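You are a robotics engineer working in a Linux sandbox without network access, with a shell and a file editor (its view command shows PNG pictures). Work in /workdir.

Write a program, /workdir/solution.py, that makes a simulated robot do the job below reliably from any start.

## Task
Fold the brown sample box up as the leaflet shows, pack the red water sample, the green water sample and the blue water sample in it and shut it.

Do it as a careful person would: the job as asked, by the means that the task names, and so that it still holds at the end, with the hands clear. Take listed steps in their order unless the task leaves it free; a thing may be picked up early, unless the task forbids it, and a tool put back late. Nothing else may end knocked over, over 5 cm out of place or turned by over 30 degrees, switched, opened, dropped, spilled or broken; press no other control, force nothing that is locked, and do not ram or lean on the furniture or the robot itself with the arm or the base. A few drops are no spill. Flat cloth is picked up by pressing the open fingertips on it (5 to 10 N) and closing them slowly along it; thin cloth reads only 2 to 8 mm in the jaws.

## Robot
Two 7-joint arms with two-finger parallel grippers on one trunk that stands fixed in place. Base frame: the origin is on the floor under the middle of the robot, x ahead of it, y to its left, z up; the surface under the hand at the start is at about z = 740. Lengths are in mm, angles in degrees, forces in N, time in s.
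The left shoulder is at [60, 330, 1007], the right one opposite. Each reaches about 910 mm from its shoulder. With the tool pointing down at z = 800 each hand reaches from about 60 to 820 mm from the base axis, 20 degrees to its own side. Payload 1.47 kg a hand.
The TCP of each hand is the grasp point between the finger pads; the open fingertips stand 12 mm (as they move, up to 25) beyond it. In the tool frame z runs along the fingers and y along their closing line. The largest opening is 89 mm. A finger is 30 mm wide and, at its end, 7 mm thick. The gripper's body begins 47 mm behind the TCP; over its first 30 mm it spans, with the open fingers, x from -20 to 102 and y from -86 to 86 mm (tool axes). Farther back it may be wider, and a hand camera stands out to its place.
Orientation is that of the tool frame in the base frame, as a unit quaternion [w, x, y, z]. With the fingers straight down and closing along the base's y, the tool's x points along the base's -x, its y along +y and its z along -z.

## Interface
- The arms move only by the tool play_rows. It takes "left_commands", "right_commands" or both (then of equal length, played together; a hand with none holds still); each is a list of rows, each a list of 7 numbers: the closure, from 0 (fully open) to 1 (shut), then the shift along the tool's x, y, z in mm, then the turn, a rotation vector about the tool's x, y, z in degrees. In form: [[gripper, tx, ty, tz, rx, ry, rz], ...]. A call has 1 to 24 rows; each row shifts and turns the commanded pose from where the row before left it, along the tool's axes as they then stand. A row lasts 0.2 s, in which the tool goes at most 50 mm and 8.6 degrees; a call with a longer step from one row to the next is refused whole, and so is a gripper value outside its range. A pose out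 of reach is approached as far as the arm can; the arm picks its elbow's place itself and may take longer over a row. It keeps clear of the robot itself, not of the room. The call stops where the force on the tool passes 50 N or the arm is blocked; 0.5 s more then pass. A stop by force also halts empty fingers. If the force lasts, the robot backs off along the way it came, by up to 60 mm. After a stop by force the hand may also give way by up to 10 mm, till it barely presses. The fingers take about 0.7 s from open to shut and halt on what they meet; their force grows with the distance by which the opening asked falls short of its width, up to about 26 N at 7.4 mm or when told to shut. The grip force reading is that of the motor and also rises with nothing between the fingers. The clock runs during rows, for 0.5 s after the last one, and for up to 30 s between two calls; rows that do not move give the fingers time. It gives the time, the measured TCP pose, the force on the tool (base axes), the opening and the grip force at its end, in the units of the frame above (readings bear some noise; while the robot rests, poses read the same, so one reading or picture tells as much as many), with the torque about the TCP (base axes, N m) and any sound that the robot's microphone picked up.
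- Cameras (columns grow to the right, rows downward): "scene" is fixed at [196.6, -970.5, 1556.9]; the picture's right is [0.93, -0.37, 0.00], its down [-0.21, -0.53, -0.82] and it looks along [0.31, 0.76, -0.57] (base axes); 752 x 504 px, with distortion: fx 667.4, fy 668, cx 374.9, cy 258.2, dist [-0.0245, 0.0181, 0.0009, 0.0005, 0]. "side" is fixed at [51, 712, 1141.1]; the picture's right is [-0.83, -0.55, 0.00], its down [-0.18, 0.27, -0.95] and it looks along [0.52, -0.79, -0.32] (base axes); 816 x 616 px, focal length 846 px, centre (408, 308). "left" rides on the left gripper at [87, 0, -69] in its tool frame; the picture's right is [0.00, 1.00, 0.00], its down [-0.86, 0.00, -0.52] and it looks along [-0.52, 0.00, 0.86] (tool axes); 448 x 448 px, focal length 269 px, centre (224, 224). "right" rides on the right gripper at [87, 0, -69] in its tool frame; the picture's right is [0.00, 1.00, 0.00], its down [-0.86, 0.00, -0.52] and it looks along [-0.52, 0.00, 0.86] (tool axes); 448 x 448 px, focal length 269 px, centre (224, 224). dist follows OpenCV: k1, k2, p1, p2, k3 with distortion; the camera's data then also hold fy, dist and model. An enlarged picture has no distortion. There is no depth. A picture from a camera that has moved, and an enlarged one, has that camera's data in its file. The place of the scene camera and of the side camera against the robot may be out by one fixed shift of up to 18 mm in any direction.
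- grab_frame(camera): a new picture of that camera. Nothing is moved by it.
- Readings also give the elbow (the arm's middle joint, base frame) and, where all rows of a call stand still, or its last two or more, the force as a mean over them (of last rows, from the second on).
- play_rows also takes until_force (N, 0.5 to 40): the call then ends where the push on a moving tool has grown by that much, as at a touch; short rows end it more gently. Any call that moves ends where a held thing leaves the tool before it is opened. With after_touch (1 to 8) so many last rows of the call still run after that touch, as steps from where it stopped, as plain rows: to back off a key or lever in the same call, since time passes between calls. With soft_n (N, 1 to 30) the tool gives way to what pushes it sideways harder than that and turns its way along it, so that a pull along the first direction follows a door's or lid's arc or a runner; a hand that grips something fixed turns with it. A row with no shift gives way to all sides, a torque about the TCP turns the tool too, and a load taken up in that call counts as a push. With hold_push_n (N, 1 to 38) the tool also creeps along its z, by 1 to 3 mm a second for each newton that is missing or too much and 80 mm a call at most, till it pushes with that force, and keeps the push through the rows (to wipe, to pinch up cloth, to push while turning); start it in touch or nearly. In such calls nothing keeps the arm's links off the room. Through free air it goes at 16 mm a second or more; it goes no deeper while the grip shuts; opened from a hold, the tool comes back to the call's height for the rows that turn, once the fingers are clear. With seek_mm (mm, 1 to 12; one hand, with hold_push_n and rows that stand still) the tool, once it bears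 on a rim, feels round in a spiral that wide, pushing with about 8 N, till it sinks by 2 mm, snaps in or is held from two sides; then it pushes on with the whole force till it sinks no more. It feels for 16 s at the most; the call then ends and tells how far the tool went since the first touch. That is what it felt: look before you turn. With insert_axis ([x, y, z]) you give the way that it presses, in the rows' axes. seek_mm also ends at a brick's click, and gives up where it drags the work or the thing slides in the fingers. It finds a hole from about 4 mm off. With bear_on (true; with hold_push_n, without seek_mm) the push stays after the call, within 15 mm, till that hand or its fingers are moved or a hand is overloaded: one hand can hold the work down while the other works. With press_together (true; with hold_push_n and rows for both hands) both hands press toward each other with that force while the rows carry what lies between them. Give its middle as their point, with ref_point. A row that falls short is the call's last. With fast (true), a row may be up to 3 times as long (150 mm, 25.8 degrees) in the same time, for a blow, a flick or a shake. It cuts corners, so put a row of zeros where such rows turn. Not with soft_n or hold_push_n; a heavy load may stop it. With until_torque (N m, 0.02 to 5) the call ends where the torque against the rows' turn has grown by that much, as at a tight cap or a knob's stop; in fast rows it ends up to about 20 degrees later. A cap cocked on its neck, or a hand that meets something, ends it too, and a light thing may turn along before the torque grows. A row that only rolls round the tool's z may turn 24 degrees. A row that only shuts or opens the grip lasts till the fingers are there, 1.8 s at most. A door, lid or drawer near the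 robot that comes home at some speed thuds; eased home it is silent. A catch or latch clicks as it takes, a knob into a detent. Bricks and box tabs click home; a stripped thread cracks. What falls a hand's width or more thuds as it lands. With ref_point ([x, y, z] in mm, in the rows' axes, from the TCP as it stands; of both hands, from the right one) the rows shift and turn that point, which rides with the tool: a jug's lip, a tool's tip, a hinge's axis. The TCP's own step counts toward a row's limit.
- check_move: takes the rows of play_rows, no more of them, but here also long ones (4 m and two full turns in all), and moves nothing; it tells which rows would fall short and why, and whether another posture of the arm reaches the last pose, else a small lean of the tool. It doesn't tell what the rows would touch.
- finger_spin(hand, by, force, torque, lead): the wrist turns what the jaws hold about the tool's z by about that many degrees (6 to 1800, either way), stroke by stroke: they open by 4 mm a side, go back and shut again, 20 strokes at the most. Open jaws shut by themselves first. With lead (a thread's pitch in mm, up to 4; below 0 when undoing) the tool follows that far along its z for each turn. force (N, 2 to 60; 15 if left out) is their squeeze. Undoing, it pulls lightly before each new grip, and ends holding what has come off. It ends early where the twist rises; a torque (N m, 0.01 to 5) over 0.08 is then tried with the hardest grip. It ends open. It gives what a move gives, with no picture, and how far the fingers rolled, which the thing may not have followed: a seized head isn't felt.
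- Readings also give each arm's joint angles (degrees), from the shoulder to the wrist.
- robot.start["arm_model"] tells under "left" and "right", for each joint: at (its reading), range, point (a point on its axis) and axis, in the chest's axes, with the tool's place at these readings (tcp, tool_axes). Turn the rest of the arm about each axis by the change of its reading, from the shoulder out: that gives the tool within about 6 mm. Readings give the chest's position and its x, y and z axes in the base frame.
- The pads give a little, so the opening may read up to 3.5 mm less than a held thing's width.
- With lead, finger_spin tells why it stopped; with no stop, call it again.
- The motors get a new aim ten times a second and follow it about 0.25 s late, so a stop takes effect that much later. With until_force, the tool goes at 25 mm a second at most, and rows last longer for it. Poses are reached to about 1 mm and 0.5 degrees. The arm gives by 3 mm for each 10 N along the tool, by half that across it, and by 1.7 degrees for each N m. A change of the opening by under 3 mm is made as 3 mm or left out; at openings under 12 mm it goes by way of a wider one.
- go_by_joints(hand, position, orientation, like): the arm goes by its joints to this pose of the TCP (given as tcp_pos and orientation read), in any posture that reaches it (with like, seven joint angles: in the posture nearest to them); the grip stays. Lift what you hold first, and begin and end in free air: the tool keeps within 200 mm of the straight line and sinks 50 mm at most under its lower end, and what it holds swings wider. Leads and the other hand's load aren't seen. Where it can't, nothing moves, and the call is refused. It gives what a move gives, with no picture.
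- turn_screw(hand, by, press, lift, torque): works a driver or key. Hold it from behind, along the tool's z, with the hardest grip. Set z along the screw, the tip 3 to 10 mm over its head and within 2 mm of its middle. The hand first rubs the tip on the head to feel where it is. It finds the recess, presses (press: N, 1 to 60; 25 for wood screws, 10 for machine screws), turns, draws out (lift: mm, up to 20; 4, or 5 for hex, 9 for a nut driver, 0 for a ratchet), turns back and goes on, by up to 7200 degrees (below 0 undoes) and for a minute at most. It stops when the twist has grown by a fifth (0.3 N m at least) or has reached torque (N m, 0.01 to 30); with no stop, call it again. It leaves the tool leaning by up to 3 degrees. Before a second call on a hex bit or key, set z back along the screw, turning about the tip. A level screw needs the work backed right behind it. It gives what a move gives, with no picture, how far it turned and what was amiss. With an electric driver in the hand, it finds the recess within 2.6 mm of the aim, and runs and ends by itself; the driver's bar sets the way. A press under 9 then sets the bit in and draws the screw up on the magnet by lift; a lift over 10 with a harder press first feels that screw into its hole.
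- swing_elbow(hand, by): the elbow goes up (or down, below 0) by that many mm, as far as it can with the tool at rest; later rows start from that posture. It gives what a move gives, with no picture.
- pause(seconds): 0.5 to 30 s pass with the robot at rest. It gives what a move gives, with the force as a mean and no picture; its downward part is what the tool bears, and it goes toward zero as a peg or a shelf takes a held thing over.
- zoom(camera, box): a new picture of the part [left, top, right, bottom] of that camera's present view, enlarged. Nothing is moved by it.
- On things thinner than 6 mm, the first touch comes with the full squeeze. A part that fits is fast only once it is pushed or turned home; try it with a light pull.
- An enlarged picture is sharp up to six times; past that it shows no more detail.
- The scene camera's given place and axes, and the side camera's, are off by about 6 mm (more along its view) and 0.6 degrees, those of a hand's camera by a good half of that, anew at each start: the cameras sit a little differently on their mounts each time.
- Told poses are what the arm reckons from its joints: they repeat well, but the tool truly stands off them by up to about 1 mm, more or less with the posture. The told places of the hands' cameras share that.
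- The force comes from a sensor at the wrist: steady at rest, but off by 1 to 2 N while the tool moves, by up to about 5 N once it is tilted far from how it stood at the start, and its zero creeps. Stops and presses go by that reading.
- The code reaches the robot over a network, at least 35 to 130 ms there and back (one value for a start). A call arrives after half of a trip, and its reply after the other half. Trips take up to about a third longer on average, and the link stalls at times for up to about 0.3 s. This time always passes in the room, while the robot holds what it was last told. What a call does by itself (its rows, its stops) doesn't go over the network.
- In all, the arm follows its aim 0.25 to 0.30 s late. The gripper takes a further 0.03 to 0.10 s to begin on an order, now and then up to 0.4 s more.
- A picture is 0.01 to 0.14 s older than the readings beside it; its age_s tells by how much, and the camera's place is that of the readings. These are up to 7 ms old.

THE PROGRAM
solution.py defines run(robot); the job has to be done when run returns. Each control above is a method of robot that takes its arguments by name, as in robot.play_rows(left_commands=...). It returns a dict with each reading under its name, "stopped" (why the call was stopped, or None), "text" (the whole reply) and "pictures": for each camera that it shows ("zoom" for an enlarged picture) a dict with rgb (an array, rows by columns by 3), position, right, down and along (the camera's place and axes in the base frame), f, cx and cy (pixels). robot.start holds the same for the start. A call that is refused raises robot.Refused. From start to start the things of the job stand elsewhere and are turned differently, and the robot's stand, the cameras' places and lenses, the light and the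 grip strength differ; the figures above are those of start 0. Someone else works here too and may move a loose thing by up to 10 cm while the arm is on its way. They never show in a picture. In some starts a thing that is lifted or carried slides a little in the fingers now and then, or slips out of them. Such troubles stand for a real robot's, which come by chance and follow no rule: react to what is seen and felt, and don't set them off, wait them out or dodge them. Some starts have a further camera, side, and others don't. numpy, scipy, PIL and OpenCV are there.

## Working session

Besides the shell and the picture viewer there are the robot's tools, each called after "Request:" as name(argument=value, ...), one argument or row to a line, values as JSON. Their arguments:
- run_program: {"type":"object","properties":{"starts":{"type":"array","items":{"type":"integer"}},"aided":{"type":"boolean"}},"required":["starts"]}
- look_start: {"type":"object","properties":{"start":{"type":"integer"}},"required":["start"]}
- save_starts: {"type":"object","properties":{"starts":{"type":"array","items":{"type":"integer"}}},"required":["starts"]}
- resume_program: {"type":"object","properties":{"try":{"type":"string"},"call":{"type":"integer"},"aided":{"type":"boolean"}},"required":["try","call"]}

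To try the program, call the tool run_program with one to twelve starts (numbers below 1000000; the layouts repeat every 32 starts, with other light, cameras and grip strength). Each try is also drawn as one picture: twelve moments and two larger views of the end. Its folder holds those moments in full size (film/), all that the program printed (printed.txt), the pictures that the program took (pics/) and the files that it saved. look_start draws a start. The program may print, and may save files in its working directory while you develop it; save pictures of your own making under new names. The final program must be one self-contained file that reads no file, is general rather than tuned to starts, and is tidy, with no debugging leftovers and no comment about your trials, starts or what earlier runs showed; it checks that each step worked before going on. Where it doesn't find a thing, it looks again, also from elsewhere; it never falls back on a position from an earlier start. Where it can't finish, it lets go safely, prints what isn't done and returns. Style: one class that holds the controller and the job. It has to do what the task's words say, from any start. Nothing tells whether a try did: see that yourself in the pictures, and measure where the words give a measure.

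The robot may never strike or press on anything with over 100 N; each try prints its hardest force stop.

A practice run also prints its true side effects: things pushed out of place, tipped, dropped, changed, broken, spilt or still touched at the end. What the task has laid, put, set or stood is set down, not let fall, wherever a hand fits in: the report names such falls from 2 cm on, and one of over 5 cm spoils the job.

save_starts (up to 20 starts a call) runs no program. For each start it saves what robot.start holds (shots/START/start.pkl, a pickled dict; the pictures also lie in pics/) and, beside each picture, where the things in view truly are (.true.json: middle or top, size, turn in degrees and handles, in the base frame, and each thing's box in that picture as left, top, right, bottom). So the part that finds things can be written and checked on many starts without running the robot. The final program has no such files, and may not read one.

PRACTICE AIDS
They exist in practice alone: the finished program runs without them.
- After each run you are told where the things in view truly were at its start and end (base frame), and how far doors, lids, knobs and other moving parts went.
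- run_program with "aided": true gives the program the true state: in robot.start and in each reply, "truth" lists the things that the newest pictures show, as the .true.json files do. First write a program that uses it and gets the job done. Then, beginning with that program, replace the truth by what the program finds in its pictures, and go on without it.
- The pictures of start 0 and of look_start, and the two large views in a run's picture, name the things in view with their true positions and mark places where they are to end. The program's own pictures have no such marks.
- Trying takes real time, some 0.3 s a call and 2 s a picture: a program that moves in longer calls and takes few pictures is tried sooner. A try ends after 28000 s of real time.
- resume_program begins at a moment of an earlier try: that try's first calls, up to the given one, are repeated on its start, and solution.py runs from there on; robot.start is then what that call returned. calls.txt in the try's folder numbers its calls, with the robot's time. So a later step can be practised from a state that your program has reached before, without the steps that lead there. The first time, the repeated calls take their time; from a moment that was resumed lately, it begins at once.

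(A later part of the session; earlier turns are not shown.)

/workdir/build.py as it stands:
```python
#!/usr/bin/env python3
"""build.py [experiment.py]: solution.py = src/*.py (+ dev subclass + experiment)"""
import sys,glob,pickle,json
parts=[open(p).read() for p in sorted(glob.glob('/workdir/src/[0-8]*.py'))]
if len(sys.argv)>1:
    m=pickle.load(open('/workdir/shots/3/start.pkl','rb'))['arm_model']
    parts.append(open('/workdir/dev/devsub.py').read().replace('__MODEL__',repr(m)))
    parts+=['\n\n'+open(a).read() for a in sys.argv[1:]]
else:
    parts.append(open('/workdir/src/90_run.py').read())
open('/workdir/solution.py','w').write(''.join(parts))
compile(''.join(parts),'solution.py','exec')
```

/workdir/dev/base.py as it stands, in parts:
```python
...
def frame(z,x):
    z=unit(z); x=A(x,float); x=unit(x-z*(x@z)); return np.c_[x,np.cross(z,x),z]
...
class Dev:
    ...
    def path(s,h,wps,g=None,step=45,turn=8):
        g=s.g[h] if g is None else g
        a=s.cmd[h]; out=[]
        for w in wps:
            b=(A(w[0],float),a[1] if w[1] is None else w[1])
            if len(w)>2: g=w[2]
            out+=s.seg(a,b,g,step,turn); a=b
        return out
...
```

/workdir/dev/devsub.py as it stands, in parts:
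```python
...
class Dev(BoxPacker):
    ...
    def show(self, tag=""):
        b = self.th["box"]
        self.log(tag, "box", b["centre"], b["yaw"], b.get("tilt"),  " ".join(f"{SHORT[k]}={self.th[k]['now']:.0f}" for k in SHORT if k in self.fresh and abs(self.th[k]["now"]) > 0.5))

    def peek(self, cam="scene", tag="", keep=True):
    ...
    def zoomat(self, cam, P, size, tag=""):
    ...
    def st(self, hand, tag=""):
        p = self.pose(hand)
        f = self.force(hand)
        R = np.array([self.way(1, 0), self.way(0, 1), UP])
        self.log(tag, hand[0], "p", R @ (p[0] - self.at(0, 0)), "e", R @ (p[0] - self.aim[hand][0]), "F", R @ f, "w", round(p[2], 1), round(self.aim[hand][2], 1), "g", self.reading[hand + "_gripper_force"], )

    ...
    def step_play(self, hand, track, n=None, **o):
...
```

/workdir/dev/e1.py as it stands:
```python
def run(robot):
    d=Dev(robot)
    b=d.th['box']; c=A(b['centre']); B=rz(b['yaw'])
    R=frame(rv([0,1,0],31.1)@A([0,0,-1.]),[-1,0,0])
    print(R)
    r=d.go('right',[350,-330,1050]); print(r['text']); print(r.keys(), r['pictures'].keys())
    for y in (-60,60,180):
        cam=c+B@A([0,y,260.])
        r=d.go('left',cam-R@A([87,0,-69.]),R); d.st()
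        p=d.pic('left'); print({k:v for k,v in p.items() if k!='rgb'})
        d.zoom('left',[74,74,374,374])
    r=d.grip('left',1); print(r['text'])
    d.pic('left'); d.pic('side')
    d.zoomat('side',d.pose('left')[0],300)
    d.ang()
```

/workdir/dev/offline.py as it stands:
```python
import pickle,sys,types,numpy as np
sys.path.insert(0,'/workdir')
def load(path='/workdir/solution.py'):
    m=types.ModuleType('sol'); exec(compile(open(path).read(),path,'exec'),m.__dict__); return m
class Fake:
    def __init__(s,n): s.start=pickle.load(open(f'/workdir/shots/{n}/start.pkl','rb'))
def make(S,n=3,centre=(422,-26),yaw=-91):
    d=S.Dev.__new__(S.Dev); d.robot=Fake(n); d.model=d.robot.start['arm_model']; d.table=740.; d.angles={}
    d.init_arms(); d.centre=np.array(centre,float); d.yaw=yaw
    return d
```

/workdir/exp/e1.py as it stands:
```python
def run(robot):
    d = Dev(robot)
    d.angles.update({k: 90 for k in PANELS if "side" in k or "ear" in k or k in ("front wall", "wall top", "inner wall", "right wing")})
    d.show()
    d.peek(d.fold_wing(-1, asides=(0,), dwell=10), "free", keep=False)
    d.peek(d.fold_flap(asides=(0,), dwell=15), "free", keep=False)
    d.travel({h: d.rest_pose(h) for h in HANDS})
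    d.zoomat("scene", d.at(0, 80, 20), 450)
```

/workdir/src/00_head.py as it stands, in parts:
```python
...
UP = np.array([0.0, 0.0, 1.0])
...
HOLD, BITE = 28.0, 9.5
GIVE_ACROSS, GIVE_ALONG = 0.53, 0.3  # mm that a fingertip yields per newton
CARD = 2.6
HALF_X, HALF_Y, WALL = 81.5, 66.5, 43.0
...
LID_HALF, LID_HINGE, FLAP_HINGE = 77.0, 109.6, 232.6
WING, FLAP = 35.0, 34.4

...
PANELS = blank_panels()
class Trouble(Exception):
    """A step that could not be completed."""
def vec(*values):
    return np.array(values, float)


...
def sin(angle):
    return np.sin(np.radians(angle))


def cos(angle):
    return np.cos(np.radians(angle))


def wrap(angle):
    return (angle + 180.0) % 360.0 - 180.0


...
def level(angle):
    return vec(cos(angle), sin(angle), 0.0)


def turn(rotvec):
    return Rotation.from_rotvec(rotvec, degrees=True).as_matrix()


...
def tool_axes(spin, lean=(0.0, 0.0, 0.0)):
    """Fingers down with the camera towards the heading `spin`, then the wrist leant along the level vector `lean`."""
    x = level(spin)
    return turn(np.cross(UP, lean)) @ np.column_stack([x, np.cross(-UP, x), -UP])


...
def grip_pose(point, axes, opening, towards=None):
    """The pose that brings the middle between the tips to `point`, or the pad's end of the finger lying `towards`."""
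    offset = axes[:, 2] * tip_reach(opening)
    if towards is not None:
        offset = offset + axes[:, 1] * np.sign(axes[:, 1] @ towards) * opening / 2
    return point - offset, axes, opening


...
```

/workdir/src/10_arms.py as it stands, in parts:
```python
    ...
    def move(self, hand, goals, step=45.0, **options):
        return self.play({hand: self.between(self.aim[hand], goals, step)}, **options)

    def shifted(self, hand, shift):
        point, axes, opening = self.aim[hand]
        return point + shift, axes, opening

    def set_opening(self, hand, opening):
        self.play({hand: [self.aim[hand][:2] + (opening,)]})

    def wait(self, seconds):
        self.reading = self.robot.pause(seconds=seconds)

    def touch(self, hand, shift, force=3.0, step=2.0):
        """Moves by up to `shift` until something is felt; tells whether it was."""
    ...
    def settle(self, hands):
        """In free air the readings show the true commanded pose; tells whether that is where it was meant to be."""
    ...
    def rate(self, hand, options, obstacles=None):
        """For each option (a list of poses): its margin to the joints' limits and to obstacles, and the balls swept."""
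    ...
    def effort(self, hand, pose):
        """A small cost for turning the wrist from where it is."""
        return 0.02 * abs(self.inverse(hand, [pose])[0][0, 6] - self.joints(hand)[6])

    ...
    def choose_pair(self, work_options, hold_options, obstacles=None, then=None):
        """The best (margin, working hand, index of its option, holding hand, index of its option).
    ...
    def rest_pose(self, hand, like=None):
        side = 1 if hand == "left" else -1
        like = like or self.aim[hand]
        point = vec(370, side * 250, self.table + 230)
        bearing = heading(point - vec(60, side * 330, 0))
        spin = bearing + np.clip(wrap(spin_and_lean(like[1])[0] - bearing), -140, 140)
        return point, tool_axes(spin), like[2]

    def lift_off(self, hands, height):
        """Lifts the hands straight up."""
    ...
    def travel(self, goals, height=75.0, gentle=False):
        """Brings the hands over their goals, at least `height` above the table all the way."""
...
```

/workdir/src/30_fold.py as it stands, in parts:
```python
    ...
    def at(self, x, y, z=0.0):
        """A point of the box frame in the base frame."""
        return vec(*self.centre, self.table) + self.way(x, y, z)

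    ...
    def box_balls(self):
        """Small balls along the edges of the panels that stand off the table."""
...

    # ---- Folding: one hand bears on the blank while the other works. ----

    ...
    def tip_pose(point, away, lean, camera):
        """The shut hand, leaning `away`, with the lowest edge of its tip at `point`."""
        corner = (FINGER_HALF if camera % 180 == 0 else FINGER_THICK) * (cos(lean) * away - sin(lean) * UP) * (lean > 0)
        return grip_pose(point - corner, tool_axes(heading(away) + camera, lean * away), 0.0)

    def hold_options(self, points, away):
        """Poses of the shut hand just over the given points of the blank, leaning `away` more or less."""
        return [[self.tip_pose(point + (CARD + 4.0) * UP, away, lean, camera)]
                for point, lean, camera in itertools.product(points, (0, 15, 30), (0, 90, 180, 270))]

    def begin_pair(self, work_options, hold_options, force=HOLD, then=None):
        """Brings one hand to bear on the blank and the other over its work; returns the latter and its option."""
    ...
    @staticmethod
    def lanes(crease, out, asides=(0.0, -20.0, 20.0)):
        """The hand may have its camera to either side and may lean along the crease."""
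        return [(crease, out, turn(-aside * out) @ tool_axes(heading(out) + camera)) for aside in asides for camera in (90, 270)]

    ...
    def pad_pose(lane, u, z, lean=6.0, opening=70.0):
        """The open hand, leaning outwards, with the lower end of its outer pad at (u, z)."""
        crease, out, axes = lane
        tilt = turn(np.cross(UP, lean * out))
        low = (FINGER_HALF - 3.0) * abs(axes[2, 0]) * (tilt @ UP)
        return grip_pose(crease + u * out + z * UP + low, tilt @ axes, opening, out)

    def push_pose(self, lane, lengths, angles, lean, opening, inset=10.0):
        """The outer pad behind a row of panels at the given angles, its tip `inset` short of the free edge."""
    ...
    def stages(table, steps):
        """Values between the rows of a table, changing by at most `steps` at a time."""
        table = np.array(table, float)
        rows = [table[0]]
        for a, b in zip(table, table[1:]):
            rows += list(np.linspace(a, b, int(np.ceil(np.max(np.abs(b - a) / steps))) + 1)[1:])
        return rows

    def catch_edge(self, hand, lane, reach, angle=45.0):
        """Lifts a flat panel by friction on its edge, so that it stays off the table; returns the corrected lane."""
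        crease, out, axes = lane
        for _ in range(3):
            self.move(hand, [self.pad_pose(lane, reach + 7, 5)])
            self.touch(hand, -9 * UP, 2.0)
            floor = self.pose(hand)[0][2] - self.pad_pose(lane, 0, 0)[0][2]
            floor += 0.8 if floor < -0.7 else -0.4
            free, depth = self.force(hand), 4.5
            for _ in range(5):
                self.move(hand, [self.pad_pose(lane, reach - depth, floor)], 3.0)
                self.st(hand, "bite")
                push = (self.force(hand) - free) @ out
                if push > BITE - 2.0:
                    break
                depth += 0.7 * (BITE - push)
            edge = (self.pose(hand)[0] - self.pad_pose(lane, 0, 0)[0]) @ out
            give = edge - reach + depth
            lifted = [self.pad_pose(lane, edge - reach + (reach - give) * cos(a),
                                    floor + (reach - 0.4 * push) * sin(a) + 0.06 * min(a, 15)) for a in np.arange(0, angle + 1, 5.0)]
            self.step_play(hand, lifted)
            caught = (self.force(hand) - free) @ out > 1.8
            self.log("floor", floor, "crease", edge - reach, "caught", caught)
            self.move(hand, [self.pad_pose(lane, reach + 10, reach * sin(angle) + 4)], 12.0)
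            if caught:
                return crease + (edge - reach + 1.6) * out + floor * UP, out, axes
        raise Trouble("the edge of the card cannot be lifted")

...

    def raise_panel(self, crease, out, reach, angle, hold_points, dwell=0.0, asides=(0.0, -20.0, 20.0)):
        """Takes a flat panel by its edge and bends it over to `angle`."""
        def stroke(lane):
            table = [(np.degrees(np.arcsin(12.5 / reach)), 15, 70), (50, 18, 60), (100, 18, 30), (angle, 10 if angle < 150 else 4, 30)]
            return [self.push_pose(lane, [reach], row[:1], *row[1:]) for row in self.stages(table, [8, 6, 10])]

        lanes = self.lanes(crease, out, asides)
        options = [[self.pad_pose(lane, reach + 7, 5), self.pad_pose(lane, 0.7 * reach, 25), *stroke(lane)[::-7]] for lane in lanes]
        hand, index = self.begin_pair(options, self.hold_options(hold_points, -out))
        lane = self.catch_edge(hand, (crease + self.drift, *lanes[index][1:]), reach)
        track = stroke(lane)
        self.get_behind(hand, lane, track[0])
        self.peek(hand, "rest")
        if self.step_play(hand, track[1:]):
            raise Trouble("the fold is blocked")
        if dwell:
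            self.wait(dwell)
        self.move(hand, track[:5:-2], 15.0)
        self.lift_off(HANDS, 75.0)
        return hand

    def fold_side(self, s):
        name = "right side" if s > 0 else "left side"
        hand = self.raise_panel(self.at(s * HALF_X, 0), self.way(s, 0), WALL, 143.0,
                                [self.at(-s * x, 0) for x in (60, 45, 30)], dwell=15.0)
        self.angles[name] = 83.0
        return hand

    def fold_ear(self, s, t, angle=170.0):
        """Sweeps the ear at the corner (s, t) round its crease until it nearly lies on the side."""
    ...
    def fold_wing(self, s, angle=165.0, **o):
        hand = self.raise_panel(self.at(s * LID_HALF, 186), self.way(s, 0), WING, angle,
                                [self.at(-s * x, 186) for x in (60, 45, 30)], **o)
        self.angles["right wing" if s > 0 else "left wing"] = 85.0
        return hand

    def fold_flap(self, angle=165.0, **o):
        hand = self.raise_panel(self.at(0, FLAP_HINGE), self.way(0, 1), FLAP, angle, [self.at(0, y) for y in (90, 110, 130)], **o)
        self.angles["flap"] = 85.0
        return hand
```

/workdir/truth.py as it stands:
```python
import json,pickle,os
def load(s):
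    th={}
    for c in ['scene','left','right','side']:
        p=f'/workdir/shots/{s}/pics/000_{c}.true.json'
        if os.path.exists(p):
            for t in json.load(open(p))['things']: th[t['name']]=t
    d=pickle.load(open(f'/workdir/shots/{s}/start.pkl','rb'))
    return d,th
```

```bash
cd /workdir && python3 - <<'EOF'
p='src/30_fold.py'
s=open(p).read()
old=s[s.index("            give = edge - reach + depth"):s.index("            self.step_play(hand, lifted)")]
new='''            give = np.clip((edge - reach + depth) / max(push, 1.0), 0.5, 1.0)
            lifted = []
            for a in np.arange(5.0, angle + 1, 5.0):
                load = turn(vec(0, 0, a)) @ vec(np.interp(a, [0, 15], [BITE, grip]), -np.interp(a, [0, 10, 40], [0, 2.5, 4]), 0)
                lifted.append(self.pad_pose(lane, edge - reach * (1 - cos(a)) - give * load[0],
                                            floor + reach * sin(a) - GIVE_ALONG * load[1]))
'''
s=s.replace(old,new)
s=s.replace("def catch_edge(self, hand, lane, reach, angle=45.0):","def catch_edge(self, hand, lane, reach, angle=45.0, grip=12.0):")
s=s.replace("itertools.product(points, (0, 15, 30), (0, 90, 180, 270))]","itertools.product(points, (0, 20, 40), (0, 90, 180, 270))]")
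s=s.replace("[self.at(0, y) for y in (90, 110, 130)]","[self.at(0, y) for y in (128, 140)]")
open(p,'w').write(s)
EOF
cat > /tmp/t.py <<'EOF'
import sys; sys.path.insert(0,'/workdir/dev')
from offline import *
S=load()
class Done(Exception): pass
for c,y in (((400,-15),-83),((380,-15),-90),((420,-15),-90),((500,-50),0)):
    d=make(S,3,c,y)
    d.angles.update({k: 90 for k in S.PANELS if "side" in k or "ear" in k or 'wing' in k or k in ("front wall", "wall top", "inner wall")})
    def bp(w,h,force=0,then=None):
        print(c,y,[round(m) for m,_ in d.rate('left',w)],[round(m) for m,_ in d.rate('right',w)],d.choose_pair(w,h,d.box_balls(),then)); raise Done
    d.begin_pair=bp
    try: d.fold_flap(asides=(0,))
    except Done: pass
EOF
python3 build.py exp/e1.py; python3 /tmp/t.py; grep -n grab runs/038_start3/calls.txt | tail -2
```

```text
(400, -15) -83 [-4, -4] [-22, -21] None
(380, -15) -90 [-6, -6] [8, 9] (np.float64(5.246596558561843), 'right', 0, 'left', 8)
(420, -15) -90 [-38, -38] [-26, -26] None
(500, -50) 0 [-10, 49] [-19, -19] (np.float64(10.255944464641022), 'left', 1, 'right', 8)
254:254 361.9 s grab_frame
259:259 380.5 s grab_frame
```

```bash
cd /workdir && cat > dev/feas.py <<'EOF'
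import sys,time,itertools,pickle; sys.path.insert(0,'/workdir/dev')
from offline import *
from multiprocessing import Pool
S=load()
class Done(Exception): pass
def phases(d):
    A=d.angles
    def side(): A.update({'left side':80,'right side':80})
    def ears(): A.update({k:87 for k in S.PANELS if 'ear' in k})
    def front(): A.update({k:90 for k in ("front wall","wall top","inner wall",'left side','right side')})
    yield 'S',lambda:d.fold_side(1)
    A['right side']=80
    yield 's',lambda:d.fold_side(-1)
    side()
    for n,(s,t) in zip('abcd',((1,1),(-1,1),(1,-1),(-1,-1))):
        yield n,lambda:d.fold_ear(s,t)
    ears()
    yield 'F',d.roll_front
    front()
    yield 'W',lambda:d.fold_wing(1)
    A['right wing']=90
    yield 'w',lambda:d.fold_wing(-1)
    A['left wing']=90
    yield 'P',d.fold_flap
def job(a):
    x,y,yaw=a
    d=make(S,3,(x,y),yaw); d.effort=lambda *a:0
    lanes=d.lanes; d.lanes=lambda c,o,asides=None: lanes(c,o,(0,))
    res={}
    def bp(w,h,force=0,then=None):
        r=d.choose_pair(w,h,d.box_balls(),then); res[cur]=r[0] if r else -1; raise Done
    d.begin_pair=bp
    for cur,f in phases(d):
        try: f()
        except Done: pass
    return a,res
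if __name__=='__main__':
    G=list(itertools.product(range(380,640,50),range(-200,201,66),(-90,-60,-30,0,30,60,90)))
    t=time.time()
    with Pool(2) as p: R=dict(p.map(job,G,4))
    pickle.dump(R,open('/tmp/feas.pkl','wb')); print(time.time()-t)
    for yaw in (-90,-60,-30,0,30,60,90):
        print('yaw',yaw,'   y=',list(range(-200,201,66))[::-1])
        for x in range(380,640,50):
            print(x,' '.join('%-10s'%(''.join(k for k,v in R[x,y,yaw].items() if v<=0) or '.%d'%min(R[x,y,yaw].values())) for y in list(range(-200,201,66))[::-1]))
EOF
export OMP_NUM_THREADS=1 OPENBLAS_NUM_THREADS=1; timeout 570 python3 dev/feas.py
```

```text
93.2378466129303
yaw -90    y= [196, 130, 64, -2, -68, -134, -200]
380 .14        .12        .13        .1         .14        .12        .15       
430 dW         .2         P          P          P          .3         cw        
480 dFWP       dWP        P          P          P          cwP        cFwP      
530 dFWwP      dFWP       dWP        wP         cwP        cFwP       cFWwP     
580 cdFWwP     dFWwP      cdFWwP     cdFWwP     cFWwP      cFWwP      cdFWwP    
630 SacdFWwP   acdFWwP    acdFWwP    cdFWwP     bcdFWwP    bcdFWwP    sbcdFWwP  
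yaw -60    y= [196, 130, 64, -2, -68, -134, -200]
380 Ww         W          .14        .14        .0         F          F         
430 Ww         Ww         .1         .6         .0         .0         F         
480 Ww         Ww         Ww         Ww         P          P          FP        
530 WwP        WwP        WwP        WwP        WwP        FWwP       cdFWwP    
580 SsdWwP     dWwP       aWwP       adWwP      cdFWwP     cdFWwP     abcdFWwP  
630 SsacdWwP   SsadWwP    acdFWwP    acdFWwP    acdFWwP    abcdFWwP   abcdFWwP  
yaw -30    y= [196, 130, 64, -2, -68, -134, -200]
380 WwP        Ww         w          .9         .8         .4         .3        
430 Ww         Ww         Ww         w          .9         .13        .6        
480 Ww         Ww         Ww         w          Ww         .7         .9        
530 sWw        Ww         Ww         Ww         Ww         Ww         Ww        
580 SscWwP     SsWw       SsaWw      aWw        aWw        Ww         acdFWwP   
630 SsacdFWwP  SsacFWwP   SsaFWwP    SsaWwP     SsaWwP     SacdFWwP   SabcdFWwP 
yaw 0    y= [196, 130, 64, -2, -68, -134, -200]
380 Ww         .11        .13        .13        .9         .2         d         
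430 Ww         w          .4         .11        .13        .11        .8        
480 sWw        w          w          w          .0         .2         s         
530 scFWw      sw         sw         Sw         sw         sw         sw        
580 scWwP      SscWw      Ssw        SsFw       Ssw        SsWw       sWw       
630 SscWwP     SscFWwP    SsacFWw    SsacFWw    SsacFWw    SsaFWw     SsaFWw    
yaw 30    y= [196, 130, 64, -2, -68, -134, -200]
380 P          P          P          P          .0         .3         .9        
430 c          .1         .0         .3         .9         .10        .7        
480 cw         c          .10        .12        .13        .13        .1        
530 cw         c          c          .13        .13        .2         s         
580 abcFwP     c          c          c          Ssc        SsF        SsF       
630 SabcFwP    SacFwP     SscF       SscF       SscF       SsacF      SscF      
yaw 60    y= [196, 130, 64, -2, -68, -134, -200]
380 W          W          .2         .9         .4         Ww         Ww        
430 .5         .6         .11        .11        .6         .1         w         
480 .10        .14        .5         .5         .11        .6         .2        
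530 .0         F          .2         .10        .13        .13        .8        
580 acFP       F          F          cF         c          .2         Ss        
630 acdFP      cFP        cFP        cF         cF         SscF       SscF      
yaw 90    y= [196, 130, 64, -2, -68, -134, -200]
380 Ww         Ww         W          .3         w          Ww         Ww        
430 W          W          .4         .9         .3         w          w         
480 .5         .8         .12        .13        .9         .4         .3        
530 .14        .14        F          F          F          .13        .11       
580 F          F          F          F          F          F          F         
630 sFP        dFP        dF         F          cF         cFP        SFP       
```

```bash
cd /workdir && cat > src/20_box.py <<'EOF'

    # ---- The box as it stands. ----

    def at(self, x, y, z=0.0):
        """A point of the box frame in the base frame."""
        return vec(*self.centre, self.table) + self.way(x, y, z)

    def way(self, x, y, z=0.0):
        return x * level(self.yaw) + y * level(self.yaw + 90) + z * UP

    def folded(self, name, points, angles=None):
        """Where points of a panel of the flat blank are now, in the base frame."""
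        angles = {**self.angles, **(angles or {})}
        points = np.column_stack([points, np.zeros(len(points))])
        while PANELS[name][0]:
            parent, crease, out, _ = PANELS[name]
            pivot = vec(*crease, 0)
            points = (points - pivot) @ turn(np.cross(vec(*out, 0), UP) * angles.get(name, 0.0)).T + pivot
            name = parent
        return self.at(0, 0, CARD / 2) + points @ np.array([self.way(1, 0), self.way(0, 1), UP])

    def box_balls(self):
        """Small balls along the edges of the panels that stand off the table."""
        points = []
        for name, (_, _, _, outline) in PANELS.items():
            corners = self.folded(name, outline)
            for a, b in zip(corners, np.roll(corners, -1, axis=0)):
                points += list(np.linspace(a, b, int(np.linalg.norm(b - a) / 8) + 1, endpoint=False))
        return np.array([(*p, 2.0) for p in points if p[2] > self.table + 10] + [(0, 0, 0, 0)])

    def drag(self, centre, yaw):
        """Takes the box by a standing side and slides it over the table to a new place."""
        swing, shift = wrap(yaw - self.yaw), vec(*(centre - self.centre), 0)
        count = int(max(abs(swing) / 4, np.linalg.norm(shift) / 12)) + 1
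        options = []
        for s, name in ((-1, "left side"), (1, "right side")):
            if self.angles.get(name, 0) > 60:
                for camera in (90, 270):
                    places = [(self.at(0, 0, 16) + k * shift, self.yaw + k * swing) for k in np.linspace(0, 1, count + 1)]
                    options.append([grip_pose(point + s * (HALF_X + 1) * level(angle), tool_axes(angle + camera), 0.0)
                                    for point, angle in places])
        margin, hand, index = max((min(margin, 30) - self.effort(hand, options[i][0]), hand, i)
                                  for hand in HANDS for i, (margin, _) in enumerate(self.rate(hand, options)))
        if margin <= 0:
            raise Trouble("no hand can slide the box")
        track = options[index]
        other = HANDS[hand == "left"]
        first = track[0][:2] + (44.0,)
        self.travel({hand: first, other: self.rest_pose(other)})
        self.move(hand, [first], 15.0)
        self.set_opening(hand, 0.0)
        self.st(hand, "gripped")
        self.stroke(hand, track[1:])
        self.st(hand, "dragged")
        self.set_opening(hand, 44.0)
        self.lift_off([hand], 75.0)
        self.centre, self.yaw = vec(*centre), yaw
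        return hand
EOF
python3 - <<'EOF'
p='/workdir/src/30_fold.py'
s=open(p).read()
s="\n"+s[s.index("    # ---- Folding: one hand"):]
s=s.replace("def lanes(crease, out, asides=(0.0, -20.0, 20.0)):","def lanes(crease, out, asides=(0.0,)):").replace("dwell=0.0, asides=(0.0, -20.0, 20.0)","dwell=0.0, asides=(0.0,)")
open(p,'w').write(s)
EOF
cat > exp/e1.py <<'EOF'
def run(robot):
    d = Dev(robot)
    d.angles.update({k: 90 for k in PANELS if "side" in k or "ear" in k or "wing" in k or k in ("front wall", "wall top", "inner wall")})
    d.show()
    d.peek(d.drag(vec(440, -68), 0.0), "dragged", keep=False)
    d.peek(d.fold_flap(dwell=15), "free", keep=False)
    d.travel({h: d.rest_pose(h) for h in HANDS})
    d.zoomat("scene", d.at(0, 80, 20), 450)
EOF
python3 build.py exp/e1.py
```

```text
(no output)
```

Request:
resume_program(
  try="runs/038_start3",
  call=259,
  aided=true,
)

```text
start 3: the program ran to its end; ended at 441 s after 32 calls; force stops 0; side effects: none; picture: runs/040_start3/film.png
truly, at the start (base frame, mm): brown sample box middle [411.0, -29.0, 741.0], turned -90.0 degrees; red water sample middle [525.0, -215.0, 754.0], turned 37.0 degrees; brown sample box inside top [412.0, -29.0, 743.0], turned -90.0 degrees; green water sample middle [722.0, -172.0, 754.0], turned 161.0 degrees; blue water sample middle [650.0, 210.0, 754.0], turned 4.0 degrees; brown sample box right side middle [411.0, -132.0, 741.0], turned to 0.0 degrees (shut 90.0, open 0.0); brown sample box right back ear middle [498.0, -132.0, 741.0], turned to 0.0 degrees (shut 90.0, open 0.0); brown sample box right front ear middle [320.0, -132.0, 741.0], turned to -0.0 degrees (shut 90.0, open 0.0); brown sample box left side middle [411.0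, 74.0, 741.0], turned to 0.0 degrees (shut 90.0, open 0.0); brown sample box left front ear middle [320.0, 74.0, 741.0], turned to -0.0 degrees (shut 90.0, open 0.0); brown sample box right lid wing middle [585.0, -122.0, 741.0], turned to 0.0 degrees (shut 90.0, open 0.0); brown sample box left back ear middle [498.0, 74.0, 741.0], turned to 0.0 degrees (shut 90.0, open 0.0); brown sample box front wall middle [322.0, -29.0, 741.0], turned to -0.0 degrees (shut 90.0, open 0.0); brown sample box back wall middle [499.0, -29.0, 741.0], turned to -0.0 degrees (shut 90.0, open 0.0); brown sample box wall top middle [298.0, -29.0, 741.0], turned to -0.0 degrees (shut 90.0, open 0.0); brown sample box inner wall middle [273.0, -29.0, 741.0], turned to -0.0 degrees (shut 90.0, open 0.0)
truly, at the end (base frame, mm): brown sample box middle [441.0, -69.0, 742.0], turned 0.0 degrees; red water sample middle [525.0, -215.0, 754.0], turned 37.0 degrees; brown sample box inside top [441.0, -67.0, 743.0], turned 0.0 degrees; green water sample middle [722.0, -172.0, 754.0], turned 161.0 degrees; blue water sample middle [650.0, 210.0, 754.0], turned 4.0 degrees; brown sample box wall top middle [441.0, -132.0, 785.0], turned to 88.5 degrees (shut 90.0, open 0.0); brown sample box lid flap middle [440.0, 162.0, 759.0], turned to 96.9 degrees (shut 90.0, open 0.0); brown sample box front wall middle [441.0, -136.0, 763.0], turned to 89.3 degrees (shut 90.0, open 0.0); brown sample box inner wall middle [441.0, -128.0, 764.0], turned to 90.6 degrees (shut 90.0, open 0.0); brown sample box left lid wing middle [365.0, 105.0, 757.0], turned to 95.5 degrees (shut 90.0, open 0.0); brown sample box right front ear middle [496.0, -132.0, 763.0], turned to 89.5 degrees (shut 90.0, open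 0.0); brown sample box left side middle [360.0, -69.0, 763.0], turned to 89.9 degrees (shut 90.0, open 0.0); brown sample box lid middle [441.0, 103.0, 742.0], turned to 0.0 degrees (shut 90.0, open 0.0); brown sample box right lid wing middle [520.0, 106.0, 757.0], turned to 81.1 degrees (shut 90.0, open 0.0); brown sample box right side middle [523.0, -68.0, 763.0], turned to 89.0 degrees (shut 90.0, open 0.0); brown sample box left back ear middle [384.0, -4.0, 763.0], turned to 86.3 degrees (shut 90.0, open 0.0)
truly, parts that move: brown sample box right side turns from 90 (shut) to 0 (open) degrees: 0 at the start, 0 to 89.2 on the way, 89 at the end; brown sample box right back ear turns from 90 (shut) to 0 (open) degrees: 0 at the start, 0 to 87.7 on the way, 87.5 at the end; brown sample box right front ear turns from 90 (shut) to 0 (open) degrees: -0 at the start, -0 to 89.5 on the way, 89.5 at the end; brown sample box left side turns from 90 (shut) to 0 (open) degrees: 0 at the start, 0 to 89.9 on the way, 89.9 at the end; brown sample box left front ear turns from 90 (shut) to 0 (open) degrees: -0 at the start, -0 to 89.5 on the way, 89.5 at the end; brown sample box right lid wing turns from 90 (shut) to 0 (open) degrees: 0 at the start, 0 to 81.2 on the way, 81.1 at the end; brown sample box left back ear turns from 90 (shut) to 0 (open) degrees: 0 at the start, 0 to 86.3 on the way, 86.3 at the end; brown sample box front wall turns from 90 (shut) to 0 (open) degrees: -0 at the start, -0 to 89.3 on the way, 89.3 at the end
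[380]  box [400.0, -15.0, 742.0] -83.0 0 Ls=89 Rs=89 Rf=90 Lb=86 Rb=88 B=89 Lw=96 Rw=81
[388] gripped l p [-82.1   0.2  40.8] e [0.4 0.2 0.5] F [ 0.1 -0.   0.1] w 2.8 0.0 g 24.7
[392] dragged l p [ 47.9 -47.5  40.5] e [0.4 1.2 0.2] F [-0.3 -0.1 -0.3] w 2.8 0.0 g 24.7
[394] dragged box [440.0, -69.0, 742.0] 0.0 0 Ls=90 Rs=89 Lf=90 Rf=90 Lb=86 Rb=88 A=89 B=89 C=90 Lw=96
[394] pair 13 left 1 right 8
[402] drift [ 1.  0. -0.]
[407] bite l p [  0.1 233.9  22.5] e [0.1 4.3 0. ] F [-0.5  7.4  1. ] w 71.8 70.0 g 4.1
[408] bite l p [  0.1 233.7  22.4] e [ 0.1  5.5 -0.1] F [-1.   8.7  1.4] w 71.8 70.0 g 4.5
[411] row99 l p [  0.3 222.5  46.2] e [0.3 5.9 1.1] F [-1.5 10.6  5. ] w 72.4 70.0 g 6.4
[411] floor 0.47618184892289717 crease -0.42449326596285886 caught True
[414] rest box [441.0, -68.0, 742.0] 0.0 0 Ls=90 Rs=89 Lb=86 Rb=88 B=88 C=90 Lw=96 Rw=81 F=18
[419] row99 l p [  0.2 197.3  36.4] e [0.2 0.1 1.8] F [-1.2  1.6  3.6] w 30.1 30.0 g 1.3
[438] free box [441.0, -69.0, 742.0] 0.0 0 Ls=90 Rs=89 Lb=86 Rb=88 B=88 C=91 Lw=96 Rw=81 F=97
[441]  box [441.0, -69.0, 742.0] 0.0 0 Ls=90 Rs=89 Rf=90 Lb=86 A=89 B=88 C=91 Lw=96 Rw=81 F=97
```

```bash
cd /workdir; ls runs/040_start3/pics | tail -3; tail -1 runs/040_start3/calls.txt; cp runs/040_start3/pics/$(ls runs/040_start3/pics | grep zoom.png | tail -1) /tmp/z.png
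```

```text
337_scene.png
338_zoom.json
338_zoom.png
291 440.9 s zoom
```

View /tmp/z.png

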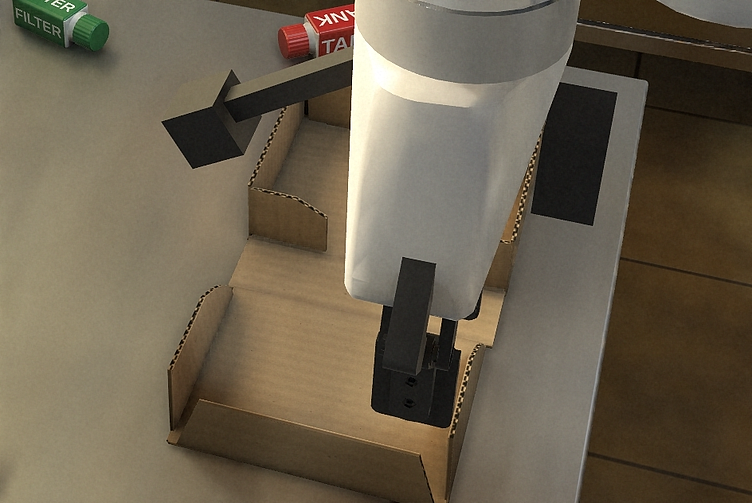

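```bash
cd /workdir && python3 - <<'EOF'
import truth,numpy as np
d,th=truth.load(3)
for k in th:
    if 'water' in k or 'inside' in k or k=='brown sample box': print(th[k])
for s in range(32):
    d,th=truth.load(s)
    o=[]
    for k in th:
        if 'water' in k:
            c=np.array(th[k]['centre'][:2]); o.append('%s(%d,%d) %d'%(k[0],*c,min(np.hypot(*(c-[60,330])),np.hypot(*(c-[60,-330])))))
    b=th['brown sample box']
    print(s,b['centre'][:2],b['yaw'],' '.join(o))
EOF
python3 - <<'EOF'
import cv2,json,glob
im=cv2.imread('/workdir/runs/040_start3/pics/338_zoom.png')[0:110,0:380]
cv2.imwrite('/tmp/z.png',cv2.resize(im,None,fx=2.5,fy=2.5,interpolation=cv2.INTER_CUBIC))
EOF
```

```text
{'name': 'brown sample box', 'centre': [411.0, -29.0, 741.0], 'size': [163.0, 133.0, 3.0], 'yaw': -90.0, 'tilt': 0, 'foot_top_z': [740.0, 743.0], 'box': [285, 406, 437, 479]}
{'name': 'red water sample', 'centre': [525.0, -215.0, 754.0], 'size': [75.0, 28.0, 28.0], 'yaw': 37.0, 'tilt': 0, 'foot_top_z': [740.0, 768.0], 'box': [488, 466, 556, 528]}
{'name': 'brown sample box inside', 'top': [412.0, -29.0, 743.0], 'size': [136.0, 96.0], 'yaw': -90.0}
{'name': 'green water sample', 'centre': [722.0, -172.0, 754.0], 'size': [75.0, 28.0, 28.0], 'yaw': 161.0, 'tilt': 0, 'foot_top_z': [740.0, 768.0], 'box': [650, 432, 735, 469]}
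{'name': 'blue water sample', 'centre': [650.0, 210.0, 754.0], 'size': [75.0, 28.0, 28.0], 'yaw': 4.0, 'tilt': 0, 'foot_top_z': [740.0, 768.0], 'box': [461, 337, 516, 363]}
0 [572.0, -10.0] 75.0 r(366,-174) 343 g(629,-211) 581 b(462,234) 413
1 [582.0, -13.0] -136.0 r(575,-259) 519 g(386,-76) 413 b(616,219) 566
2 [376.0, -26.0] -86.0 r(433,-239) 383 g(569,-223) 520 b(534,206) 489
3 [411.0, -29.0] -90.0 r(525,-215) 479 g(722,-172) 680 b(650,210) 602
4 [615.0, 80.0] -142.0 r(669,-204) 621 g(430,25) 479 b(716,217) 665
5 [520.0, -6.0] -124.0 r(384,-164) 364 g(504,-283) 446 b(752,51) 746
6 [490.0, -6.0] -122.0 r(330,-158) 320 g(420,-204) 381 b(568,173) 531
7 [523.0, -67.0] -142.0 r(402,-214) 361 g(558,-336) 498 b(753,150) 715
8 [524.0, -64.0] -135.0 r(438,-218) 394 g(517,-292) 458 b(737,124) 707
9 [584.0, 28.0] -120.0 r(480,-119) 470 g(604,-197) 560 b(747,159) 707
10 [628.0, -108.0] 37.0 r(353,-118) 361 g(470,-232) 421 b(793,43) 787
11 [501.0, -95.0] -121.0 r(390,-240) 342 g(521,-301) 461 b(766,16) 772
12 [543.0, 27.0] -161.0 r(411,-145) 396 g(459,-259) 405 b(768,43) 763
13 [519.0, -51.0] -146.0 r(371,-173) 348 g(306,-104) 334 b(696,22) 706
14 [572.0, 9.0] -131.0 r(447,-160) 422 g(583,-257) 528 b(669,179) 627
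15 [498.0, -52.0] -89.0 r(441,-239) 391 g(597,-241) 544 b(617,221) 567
16 [426.0, 36.0] -78.0 r(373,-172) 350 g(590,-173) 552 b(371,242) 323
17 [472.0, -42.0] 98.0 r(362,-226) 319 g(562,-225) 512 b(439,196) 401
18 [518.0, 33.0] -120.0 r(424,-94) 433 g(508,-194) 468 b(645,224) 594
19 [518.0, -35.0] -157.0 r(333,-132) 337 g(437,-193) 401 b(724,107) 700
20 [551.0, -201.0] 47.0 r(307,-109) 331 g(408,-286) 350 b(751,-49) 745
21 [555.0, 60.0] -119.0 r(351,-13) 430 g(589,-156) 556 b(773,200) 724
22 [468.0, -4.0] -128.0 r(376,-162) 357 g(557,-276) 499 b(634,118) 611
23 [351.0, -26.0] -97.0 r(399,-200) 363 g(515,-211) 470 b(393,228) 348
24 [513.0, -16.0] -146.0 r(335,-54) 389 g(458,-191) 421 b(795,46) 787
25 [545.0, -18.0] -104.0 r(283,-87) 329 g(395,-178) 367 b(540,177) 503
26 [543.0, 70.0] -145.0 r(409,-44) 451 g(506,-153) 479 b(832,134) 796
27 [533.0, -74.0] -128.0 r(299,-120) 318 g(446,-248) 394 b(672,90) 657
28 [405.0, -20.0] -95.0 r(390,-245) 340 g(485,-253) 431 b(417,208) 377
29 [603.0, -154.0] 57.0 r(514,-333) 454 g(385,-238) 337 b(696,67) 688
30 [394.0, -27.0] -82.0 r(396,-197) 361 g(544,-186) 504 b(418,200) 380
31 [575.0, -32.0] -96.0 r(492,-198) 451 g(751,-186) 705 b(534,187) 495
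```

```bash
cd /workdir && cat > src/40_pack.py <<'EOF'

    # ---- Packing and shutting. ----

    def pack(self, colour, x):
        """Lays a sample into the box, lengthwise from front to back, at `x` from its middle."""
        centre, angle = self.samples[colour]
        options = []
        for camera, end in itertools.product((0, 180), (90, -90)):
            options.append([grip_pose(point - BODY * level(way) + z * UP, tool_axes(way + camera), SAMPLE)
                            for point, way, z in ((vec(*centre, self.table), angle, 11.0),
                                                  (self.at(x, 2), self.yaw + end, 11.0 + CARD))])
        margin, hand, index = max((min(margin, 30) - self.effort(hand, options[i][0]), hand, i)
                                  for hand in HANDS for i, (margin, _) in enumerate(self.rate(hand, options)))
        pick, place = options[index]
        other = HANDS[hand == "left"]
        self.travel({hand: pick[:2] + (56.0,), other: self.rest_pose(other)})
        self.move(hand, [pick[:2] + (56.0,)], 20.0)
        self.set_opening(hand, 20.0)
        self.st(hand, "gripped")
        self.travel({hand: place[:2] + (20.0,)}, 68.0, gentle=True)
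        self.move(hand, [(place[0] + 5 * UP, place[1], 20.0)], 15.0)
        self.touch(hand, -9 * UP, 3.0)
        self.st(hand, "down")
        self.set_opening(hand, SAMPLE + 7)
        self.lift_off([hand], 70.0)
        return hand

    def shut_lid(self):
        out = self.way(0, 1)

        def lift(lane):
            track = []
            for back, lid in np.linspace((0, 0), (25, 15), 9):
                angles = {"back wall": back, "lid": lid, "flap": 97.0}
                root, point = self.folded("flap", [(0, FLAP_HINGE), (0, FLAP_HINGE + 9)], angles)
                track.append(grip_pose(point, turn(np.cross(UP, -(back + lid + 7) * out)) @ lane[2], 0.0))
            return track

        def push(lane):
            table = [(11, 7, 18, 70), (30, 15, 18, 70), (55, 35, 18, 70), (66, 49, 15, 60), (72, 58, 12, 30), (77, 68, 10, 0),
                     (82, 78, 5, 0), (86, 84, 0, 0), (90, 90, 0, 0)]
            return [self.push_pose(lane, (43.1, 123.0), row[:2], *row[2:], inset=18.0) for row in self.stages(table, [4, 4, 5, 10])]

        lanes = self.lanes(self.at(0, HALF_Y), out)
        options = [[*lift(lane)[::4], *push(lane)[:17:4]] for lane in lanes]
        options = [[option[0][:2] + (40.0,)] + option for option in options]
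        holds = [[self.tip_pose(self.at(0, -8, CARD + SAMPLE + 4), -out, lean, camera)]
                 for lean, camera in itertools.product((35, 45), (0, 90, 180, 270))]
        hand, index = self.begin_pair(options, holds, 14.0)
        holder = HANDS[hand == "left"]
        track = lift(lanes[index])
        self.set_opening(hand, 0.0)
        self.step_play(hand, track[1:])
        self.peek(hand, "lifted")
        self.move(hand, track[:3:-1])
        self.set_opening(hand, 70.0)
        self.peek(hand, "released")
        track = push(lanes[index])
        self.move(hand, [self.shifted(hand, -45 * self.aim[hand][1][:, 2] + 25 * out)], 15.0)
        point, axes, opening = track[0]
        self.move(hand, [(point + 25 * out + 60 * UP, axes, opening), (point + 20 * out, axes, opening)], 20.0)
        self.move(hand, [track[0]], 6.0)
        self.chunk, self.peeking = 3, True
        self.step_play(hand, track[1:17])
        self.move(holder, [self.shifted(holder, 12 * UP), self.shifted(holder, 40 * UP - 90 * out)])
        self.bearing.discard(holder)
        self.settle([holder])
        self.chunk = 2
        self.step_play(hand, track[17:])
        self.zoomat("scene", self.at(0, 0, 20), 300, "pressed")
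        self.wait(10.0)
        self.move(hand, [self.shifted(hand, 60 * UP)], 10.0)
        return hand
EOF
sed -i 's/^WING, FLAP = 35.0, 34.4/WING, FLAP = 35.0, 34.4\nSAMPLE, BODY = 28.0, 9.0/' src/00_head.py
cat > exp/e1.py <<'EOF'
def run(robot):
    d = Dev(robot)
    d.angles.update({k: 90 for k in PANELS if "side" in k or "ear" in k or "wing" in k or k in ("front wall", "wall top", "inner wall", "flap")})
    d.show()
    d.samples = {"red": (vec(525, -215), 37), "green": (vec(722, -172), 161), "blue": (vec(650, 210), 4)}
    for c, x in (("red", -46), ("green", 0), ("blue", 46)):
        d.peek(d.pack(c, x), c, keep=False)
    d.peek(d.shut_lid(), "shut")
    d.wait(10)
    d.zoomat("scene", d.at(0, 0, 20), 300)
EOF
python3 build.py exp/e1.py
cat > /tmp/t.py <<'EOF'
import sys; sys.path.insert(0,'/workdir/dev')
from offline import *
S=load()
class Done(Exception): pass
for c,y in (((441,-69),0),((380,-15),-90),((420,-15),-90),((500,-50),30)):
    d=make(S,3,c,y)
    d.angles.update({k: 90 for k in S.PANELS if "side" in k or "ear" in k or 'wing' in k or k in ("front wall", "wall top", "inner wall")})
    def bp(w,h,force=0,then=None):
        print(c,y,[round(m) for m,_ in d.rate('left',w)],[round(m) for m,_ in d.rate('right',w)],d.choose_pair(w,h,d.box_balls(),then)); raise Done
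    d.begin_pair=bp
    try: d.shut_lid()
    except Done: pass
EOF
python3 /tmp/t.py
```

```text
(441, -69) 0 [-10, 40] [-10, 56] (np.float64(5.801194240584188), 'left', 1, 'right', 5)
(380, -15) -90 [-10, 26] [41, -10] (np.float64(9.226334323439541), 'right', 0, 'left', 7)
(420, -15) -90 [-10, -9] [5, -10] (np.float64(3.4122278265142185), 'right', 0, 'left', 7)
(500, -50) 30 [20, 28] [-10, 69] (np.float64(8.744748554712704), 'left', 0, 'right', 5)
```

```bash
cd /workdir && sed -i 's/push(lane)\[:17:4\]/push(lane)[19::-4]/; s/track\[1:17\]/track[1:20]/; s/track\[17:\]/track[20:]/' src/40_pack.py && python3 build.py exp/e1.py && python3 /tmp/t.py
```

```text
(441, -69) 0 [-4, 42] [-10, 59] None
(380, -15) -90 [-10, 36] [51, -10] None
(420, -15) -90 [-10, 2] [16, -10] None
(500, -50) 30 [30, 30] [-10, 69] None
```

Request:
resume_program(
  try="runs/040_start3",
  call=291,
  aided=true,
)

```text
start 3: the program crashed; ended at 492 s after 36 calls; force stops 0; side effects: none; picture: runs/041_start3/film.png
truly, at the start (base frame, mm): brown sample box middle [411.0, -29.0, 741.0], turned -90.0 degrees; red water sample middle [525.0, -215.0, 754.0], turned 37.0 degrees; brown sample box inside top [412.0, -29.0, 743.0], turned -90.0 degrees; green water sample middle [722.0, -172.0, 754.0], turned 161.0 degrees; blue water sample middle [650.0, 210.0, 754.0], turned 4.0 degrees; brown sample box right side middle [411.0, -132.0, 741.0], turned to 0.0 degrees (shut 90.0, open 0.0); brown sample box right back ear middle [498.0, -132.0, 741.0], turned to 0.0 degrees (shut 90.0, open 0.0); brown sample box right front ear middle [320.0, -132.0, 741.0], turned to -0.0 degrees (shut 90.0, open 0.0); brown sample box left side middle [411.0, 74.0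, 741.0], turned to 0.0 degrees (shut 90.0, open 0.0); brown sample box left front ear middle [320.0, 74.0, 741.0], turned to -0.0 degrees (shut 90.0, open 0.0); brown sample box right lid wing middle [585.0, -122.0, 741.0], turned to 0.0 degrees (shut 90.0, open 0.0); brown sample box left back ear middle [498.0, 74.0, 741.0], turned to 0.0 degrees (shut 90.0, open 0.0); brown sample box front wall middle [322.0, -29.0, 741.0], turned to -0.0 degrees (shut 90.0, open 0.0); brown sample box back wall middle [499.0, -29.0, 741.0], turned to -0.0 degrees (shut 90.0, open 0.0); brown sample box wall top middle [298.0, -29.0, 741.0], turned to -0.0 degrees (shut 90.0, open 0.0); brown sample box inner wall middle [273.0, -29.0, 741.0], turned to -0.0 degrees (shut 90.0, open 0.0)
truly, at the end (base frame, mm): brown sample box middle [441.0, -69.0, 741.0], turned 0.0 degrees; red water sample middle [396.0, -67.0, 757.0], turned -90.0 degrees; brown sample box inside top [441.0, -67.0, 743.0], turned 0.0 degrees; green water sample middle [441.0, -67.0, 757.0], turned -90.0 degrees; blue water sample middle [487.0, -68.0, 757.0], turned -90.0 degrees; brown sample box right side middle [523.0, -68.0, 763.0], turned to 89.0 degrees (shut 90.0, open 0.0); brown sample box right back ear middle [499.0, -4.0, 763.0], turned to 87.5 degrees (shut 90.0, open 0.0); brown sample box wall top middle [441.0, -132.0, 785.0], turned to 88.5 degrees (shut 90.0, open 0.0); brown sample box right front ear middle [496.0, -132.0, 763.0], turned to 89.5 degrees (shut 90.0, open 0.0); brown sample box inner wall middle [441.0, -128.0, 764.0], turned to 90.6 degrees (shut 90.0, open 0.0); brown sample box front wall middle [441.0, -136.0, 763.0], turned to 89.3 degrees (shut 90.0, open 0.0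); brown sample box back wall middle [441.0, 20.0, 742.0], turned to 0.0 degrees (shut 90.0, open 0.0); brown sample box left back ear middle [384.0, -4.0, 763.0], turned to 86.3 degrees (shut 90.0, open 0.0); brown sample box left side middle [360.0, -69.0, 763.0], turned to 89.9 degrees (shut 90.0, open 0.0); brown sample box right lid wing middle [520.0, 106.0, 757.0], turned to 81.1 degrees (shut 90.0, open 0.0); brown sample box lid middle [441.0, 103.0, 742.0], turned to -0.0 degrees (shut 90.0, open 0.0)
truly, parts that move: brown sample box right side turns from 90 (shut) to 0 (open) degrees: 0 at the start, 0 to 89.1 on the way, 89 at the end; brown sample box right back ear turns from 90 (shut) to 0 (open) degrees: 0 at the start, 0 to 87.6 on the way, 87.5 at the end; brown sample box right front ear turns from 90 (shut) to 0 (open) degrees: -0 at the start, -0 to 89.5 on the way, 89.5 at the end; brown sample box left side turns from 90 (shut) to 0 (open) degrees: 0 at the start, 0 to 89.9 on the way, 89.9 at the end; brown sample box left front ear turns from 90 (shut) to 0 (open) degrees: -0 at the start, -0 to 89.5 on the way, 89.5 at the end; brown sample box right lid wing turns from 90 (shut) to 0 (open) degrees: 0 at the start, 0 to 81.1 on the way, 81.1 at the end; brown sample box left back ear turns from 90 (shut) to 0 (open) degrees: 0 at the start, 0 to 86.3 on the way, 86.3 at the end; brown sample box front wall turns from 90 (shut) to 0 (open) degrees: -0 at the start, -0 to 89.3 on the way, 89.3 at the end
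[441]  box [441.0, -69.0, 742.0] 0.0 0 Ls=90 Rs=89 Lf=90 Rf=90 A=89 B=88 C=91 Lw=96 Rw=81 F=97
[447] gripped r p [  76.7 -151.6   37. ] e [-0.1 -0.2  1.2] F [ 0.3 -0.4  0.2] w 28.0 20.0 g 28.0
[455] down r p [-45.   12.3  40.1] e [0.  0.  0.2] F [ 0.5 -0.2  0.5] w 28.0 20.0 g 26.8
[457] red box [441.0, -69.0, 742.0] 0.0 0 Ls=90 Rs=89 Lf=90 Rf=90 Lb=86 Rb=88 A=89 B=88 C=91 Lw=96
[464] gripped r p [ 289.4 -105.6   36.3] e [-0.1  0.3  0.5] F [ 0.2 -0.4  0.2] w 28.0 20.0 g 27.4
[471] down r p [ 0.3 11.6 39.7] e [0. 0. 0.] F [ 0.4 -0.2  0. ] w 28.0 20.0 g 27.4
[473] green box [441.0, -69.0, 741.0] 0.0 0 Ls=90 Rs=89 Lf=90 Rf=90 Lb=86 Rb=88 A=89 B=88 C=91
[482] gripped l p [199.5 278.1  35. ] e [-0.5 -0.3 -0.8] F [-0.2 -0.   0.3] w 28.0 20.0 g 27.1
[490] down l p [45.8 10.6 37.9] e [0.  0.  0.2] F [-0.1  0.1  0.5] w 28.0 20.0 g 27.2
[492] blue box [441.0, -69.0, 741.0] 0.0 0 Ls=90 Rs=89 Lf=90 Rf=90 Lb=86 Rb=88 A=89 B=88 C=91 Rw=81
Traceback (most recent call last):
  File "solution.py", line 907, in run
    d.peek(d.shut_lid(), "shut")
           ~~~~~~~~~~^^
  File "solution.py", line 779, in shut_lid
    hand, index = self.begin_pair(options, holds, 14.0)
                  ~~~~~~~~~~~~~~~^^^^^^^^^^^^^^^^^^^^^^
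  File "solution.py", line 520, in begin_pair
    raise Trouble("the hands cannot both reach this part of the box")
<run_path>.Trouble: the hands cannot both reach this part of the box
```

```bash
cd /workdir && cat runs/041_start3/printed.txt | sed 's/Ls=[0-9]* //; s/Rs=[0-9]* //; s/[LR][fb]=[0-9]* //g; s/[ABC]=[0-9]* //g' | cut -c1-130
```

```text
[441]  box [441.0, -69.0, 742.0] 0.0 0 Lw=96 Rw=81 F=97
[447] gripped r p [  76.7 -151.6   37. ] e [-0.1 -0.2  1.2] F [ 0.3 -0.4  0.2] w 28.0 20.0 g 28.0
[455] down r p [-45.   12.3  40.1] e [0.  0.  0.2] F [ 0.5 -0.2  0.5] w 28.0 20.0 g 26.8
[457] red box [441.0, -69.0, 742.0] 0.0 0 Lw=96
[464] gripped r p [ 289.4 -105.6   36.3] e [-0.1  0.3  0.5] F [ 0.2 -0.4  0.2] w 28.0 20.0 g 27.4
[471] down r p [ 0.3 11.6 39.7] e [0. 0. 0.] F [ 0.4 -0.2  0. ] w 28.0 20.0 g 27.4
[473] green box [441.0, -69.0, 741.0] 0.0 0 C=91
[482] gripped l p [199.5 278.1  35. ] e [-0.5 -0.3 -0.8] F [-0.2 -0.   0.3] w 28.0 20.0 g 27.1
[490] down l p [45.8 10.6 37.9] e [0.  0.  0.2] F [-0.1  0.1  0.5] w 28.0 20.0 g 27.2
[492] blue box [441.0, -69.0, 741.0] 0.0 0 Rw=81
Traceback (most recent call last):
  File "solution.py", line 907, in run
    d.peek(d.shut_lid(), "shut")
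           ~~~~~~~~~~^^
  File "solution.py", line 779, in shut_lid
    hand, index = self.begin_pair(options, holds, 14.0)
                  ~~~~~~~~~~~~~~~^^^^^^^^^^^^^^^^^^^^^^
  File "solution.py", line 520, in begin_pair
    raise Trouble("the hands cannot both reach this part of the box")
<run_path>.Trouble: the hands cannot both reach this part of the box
```

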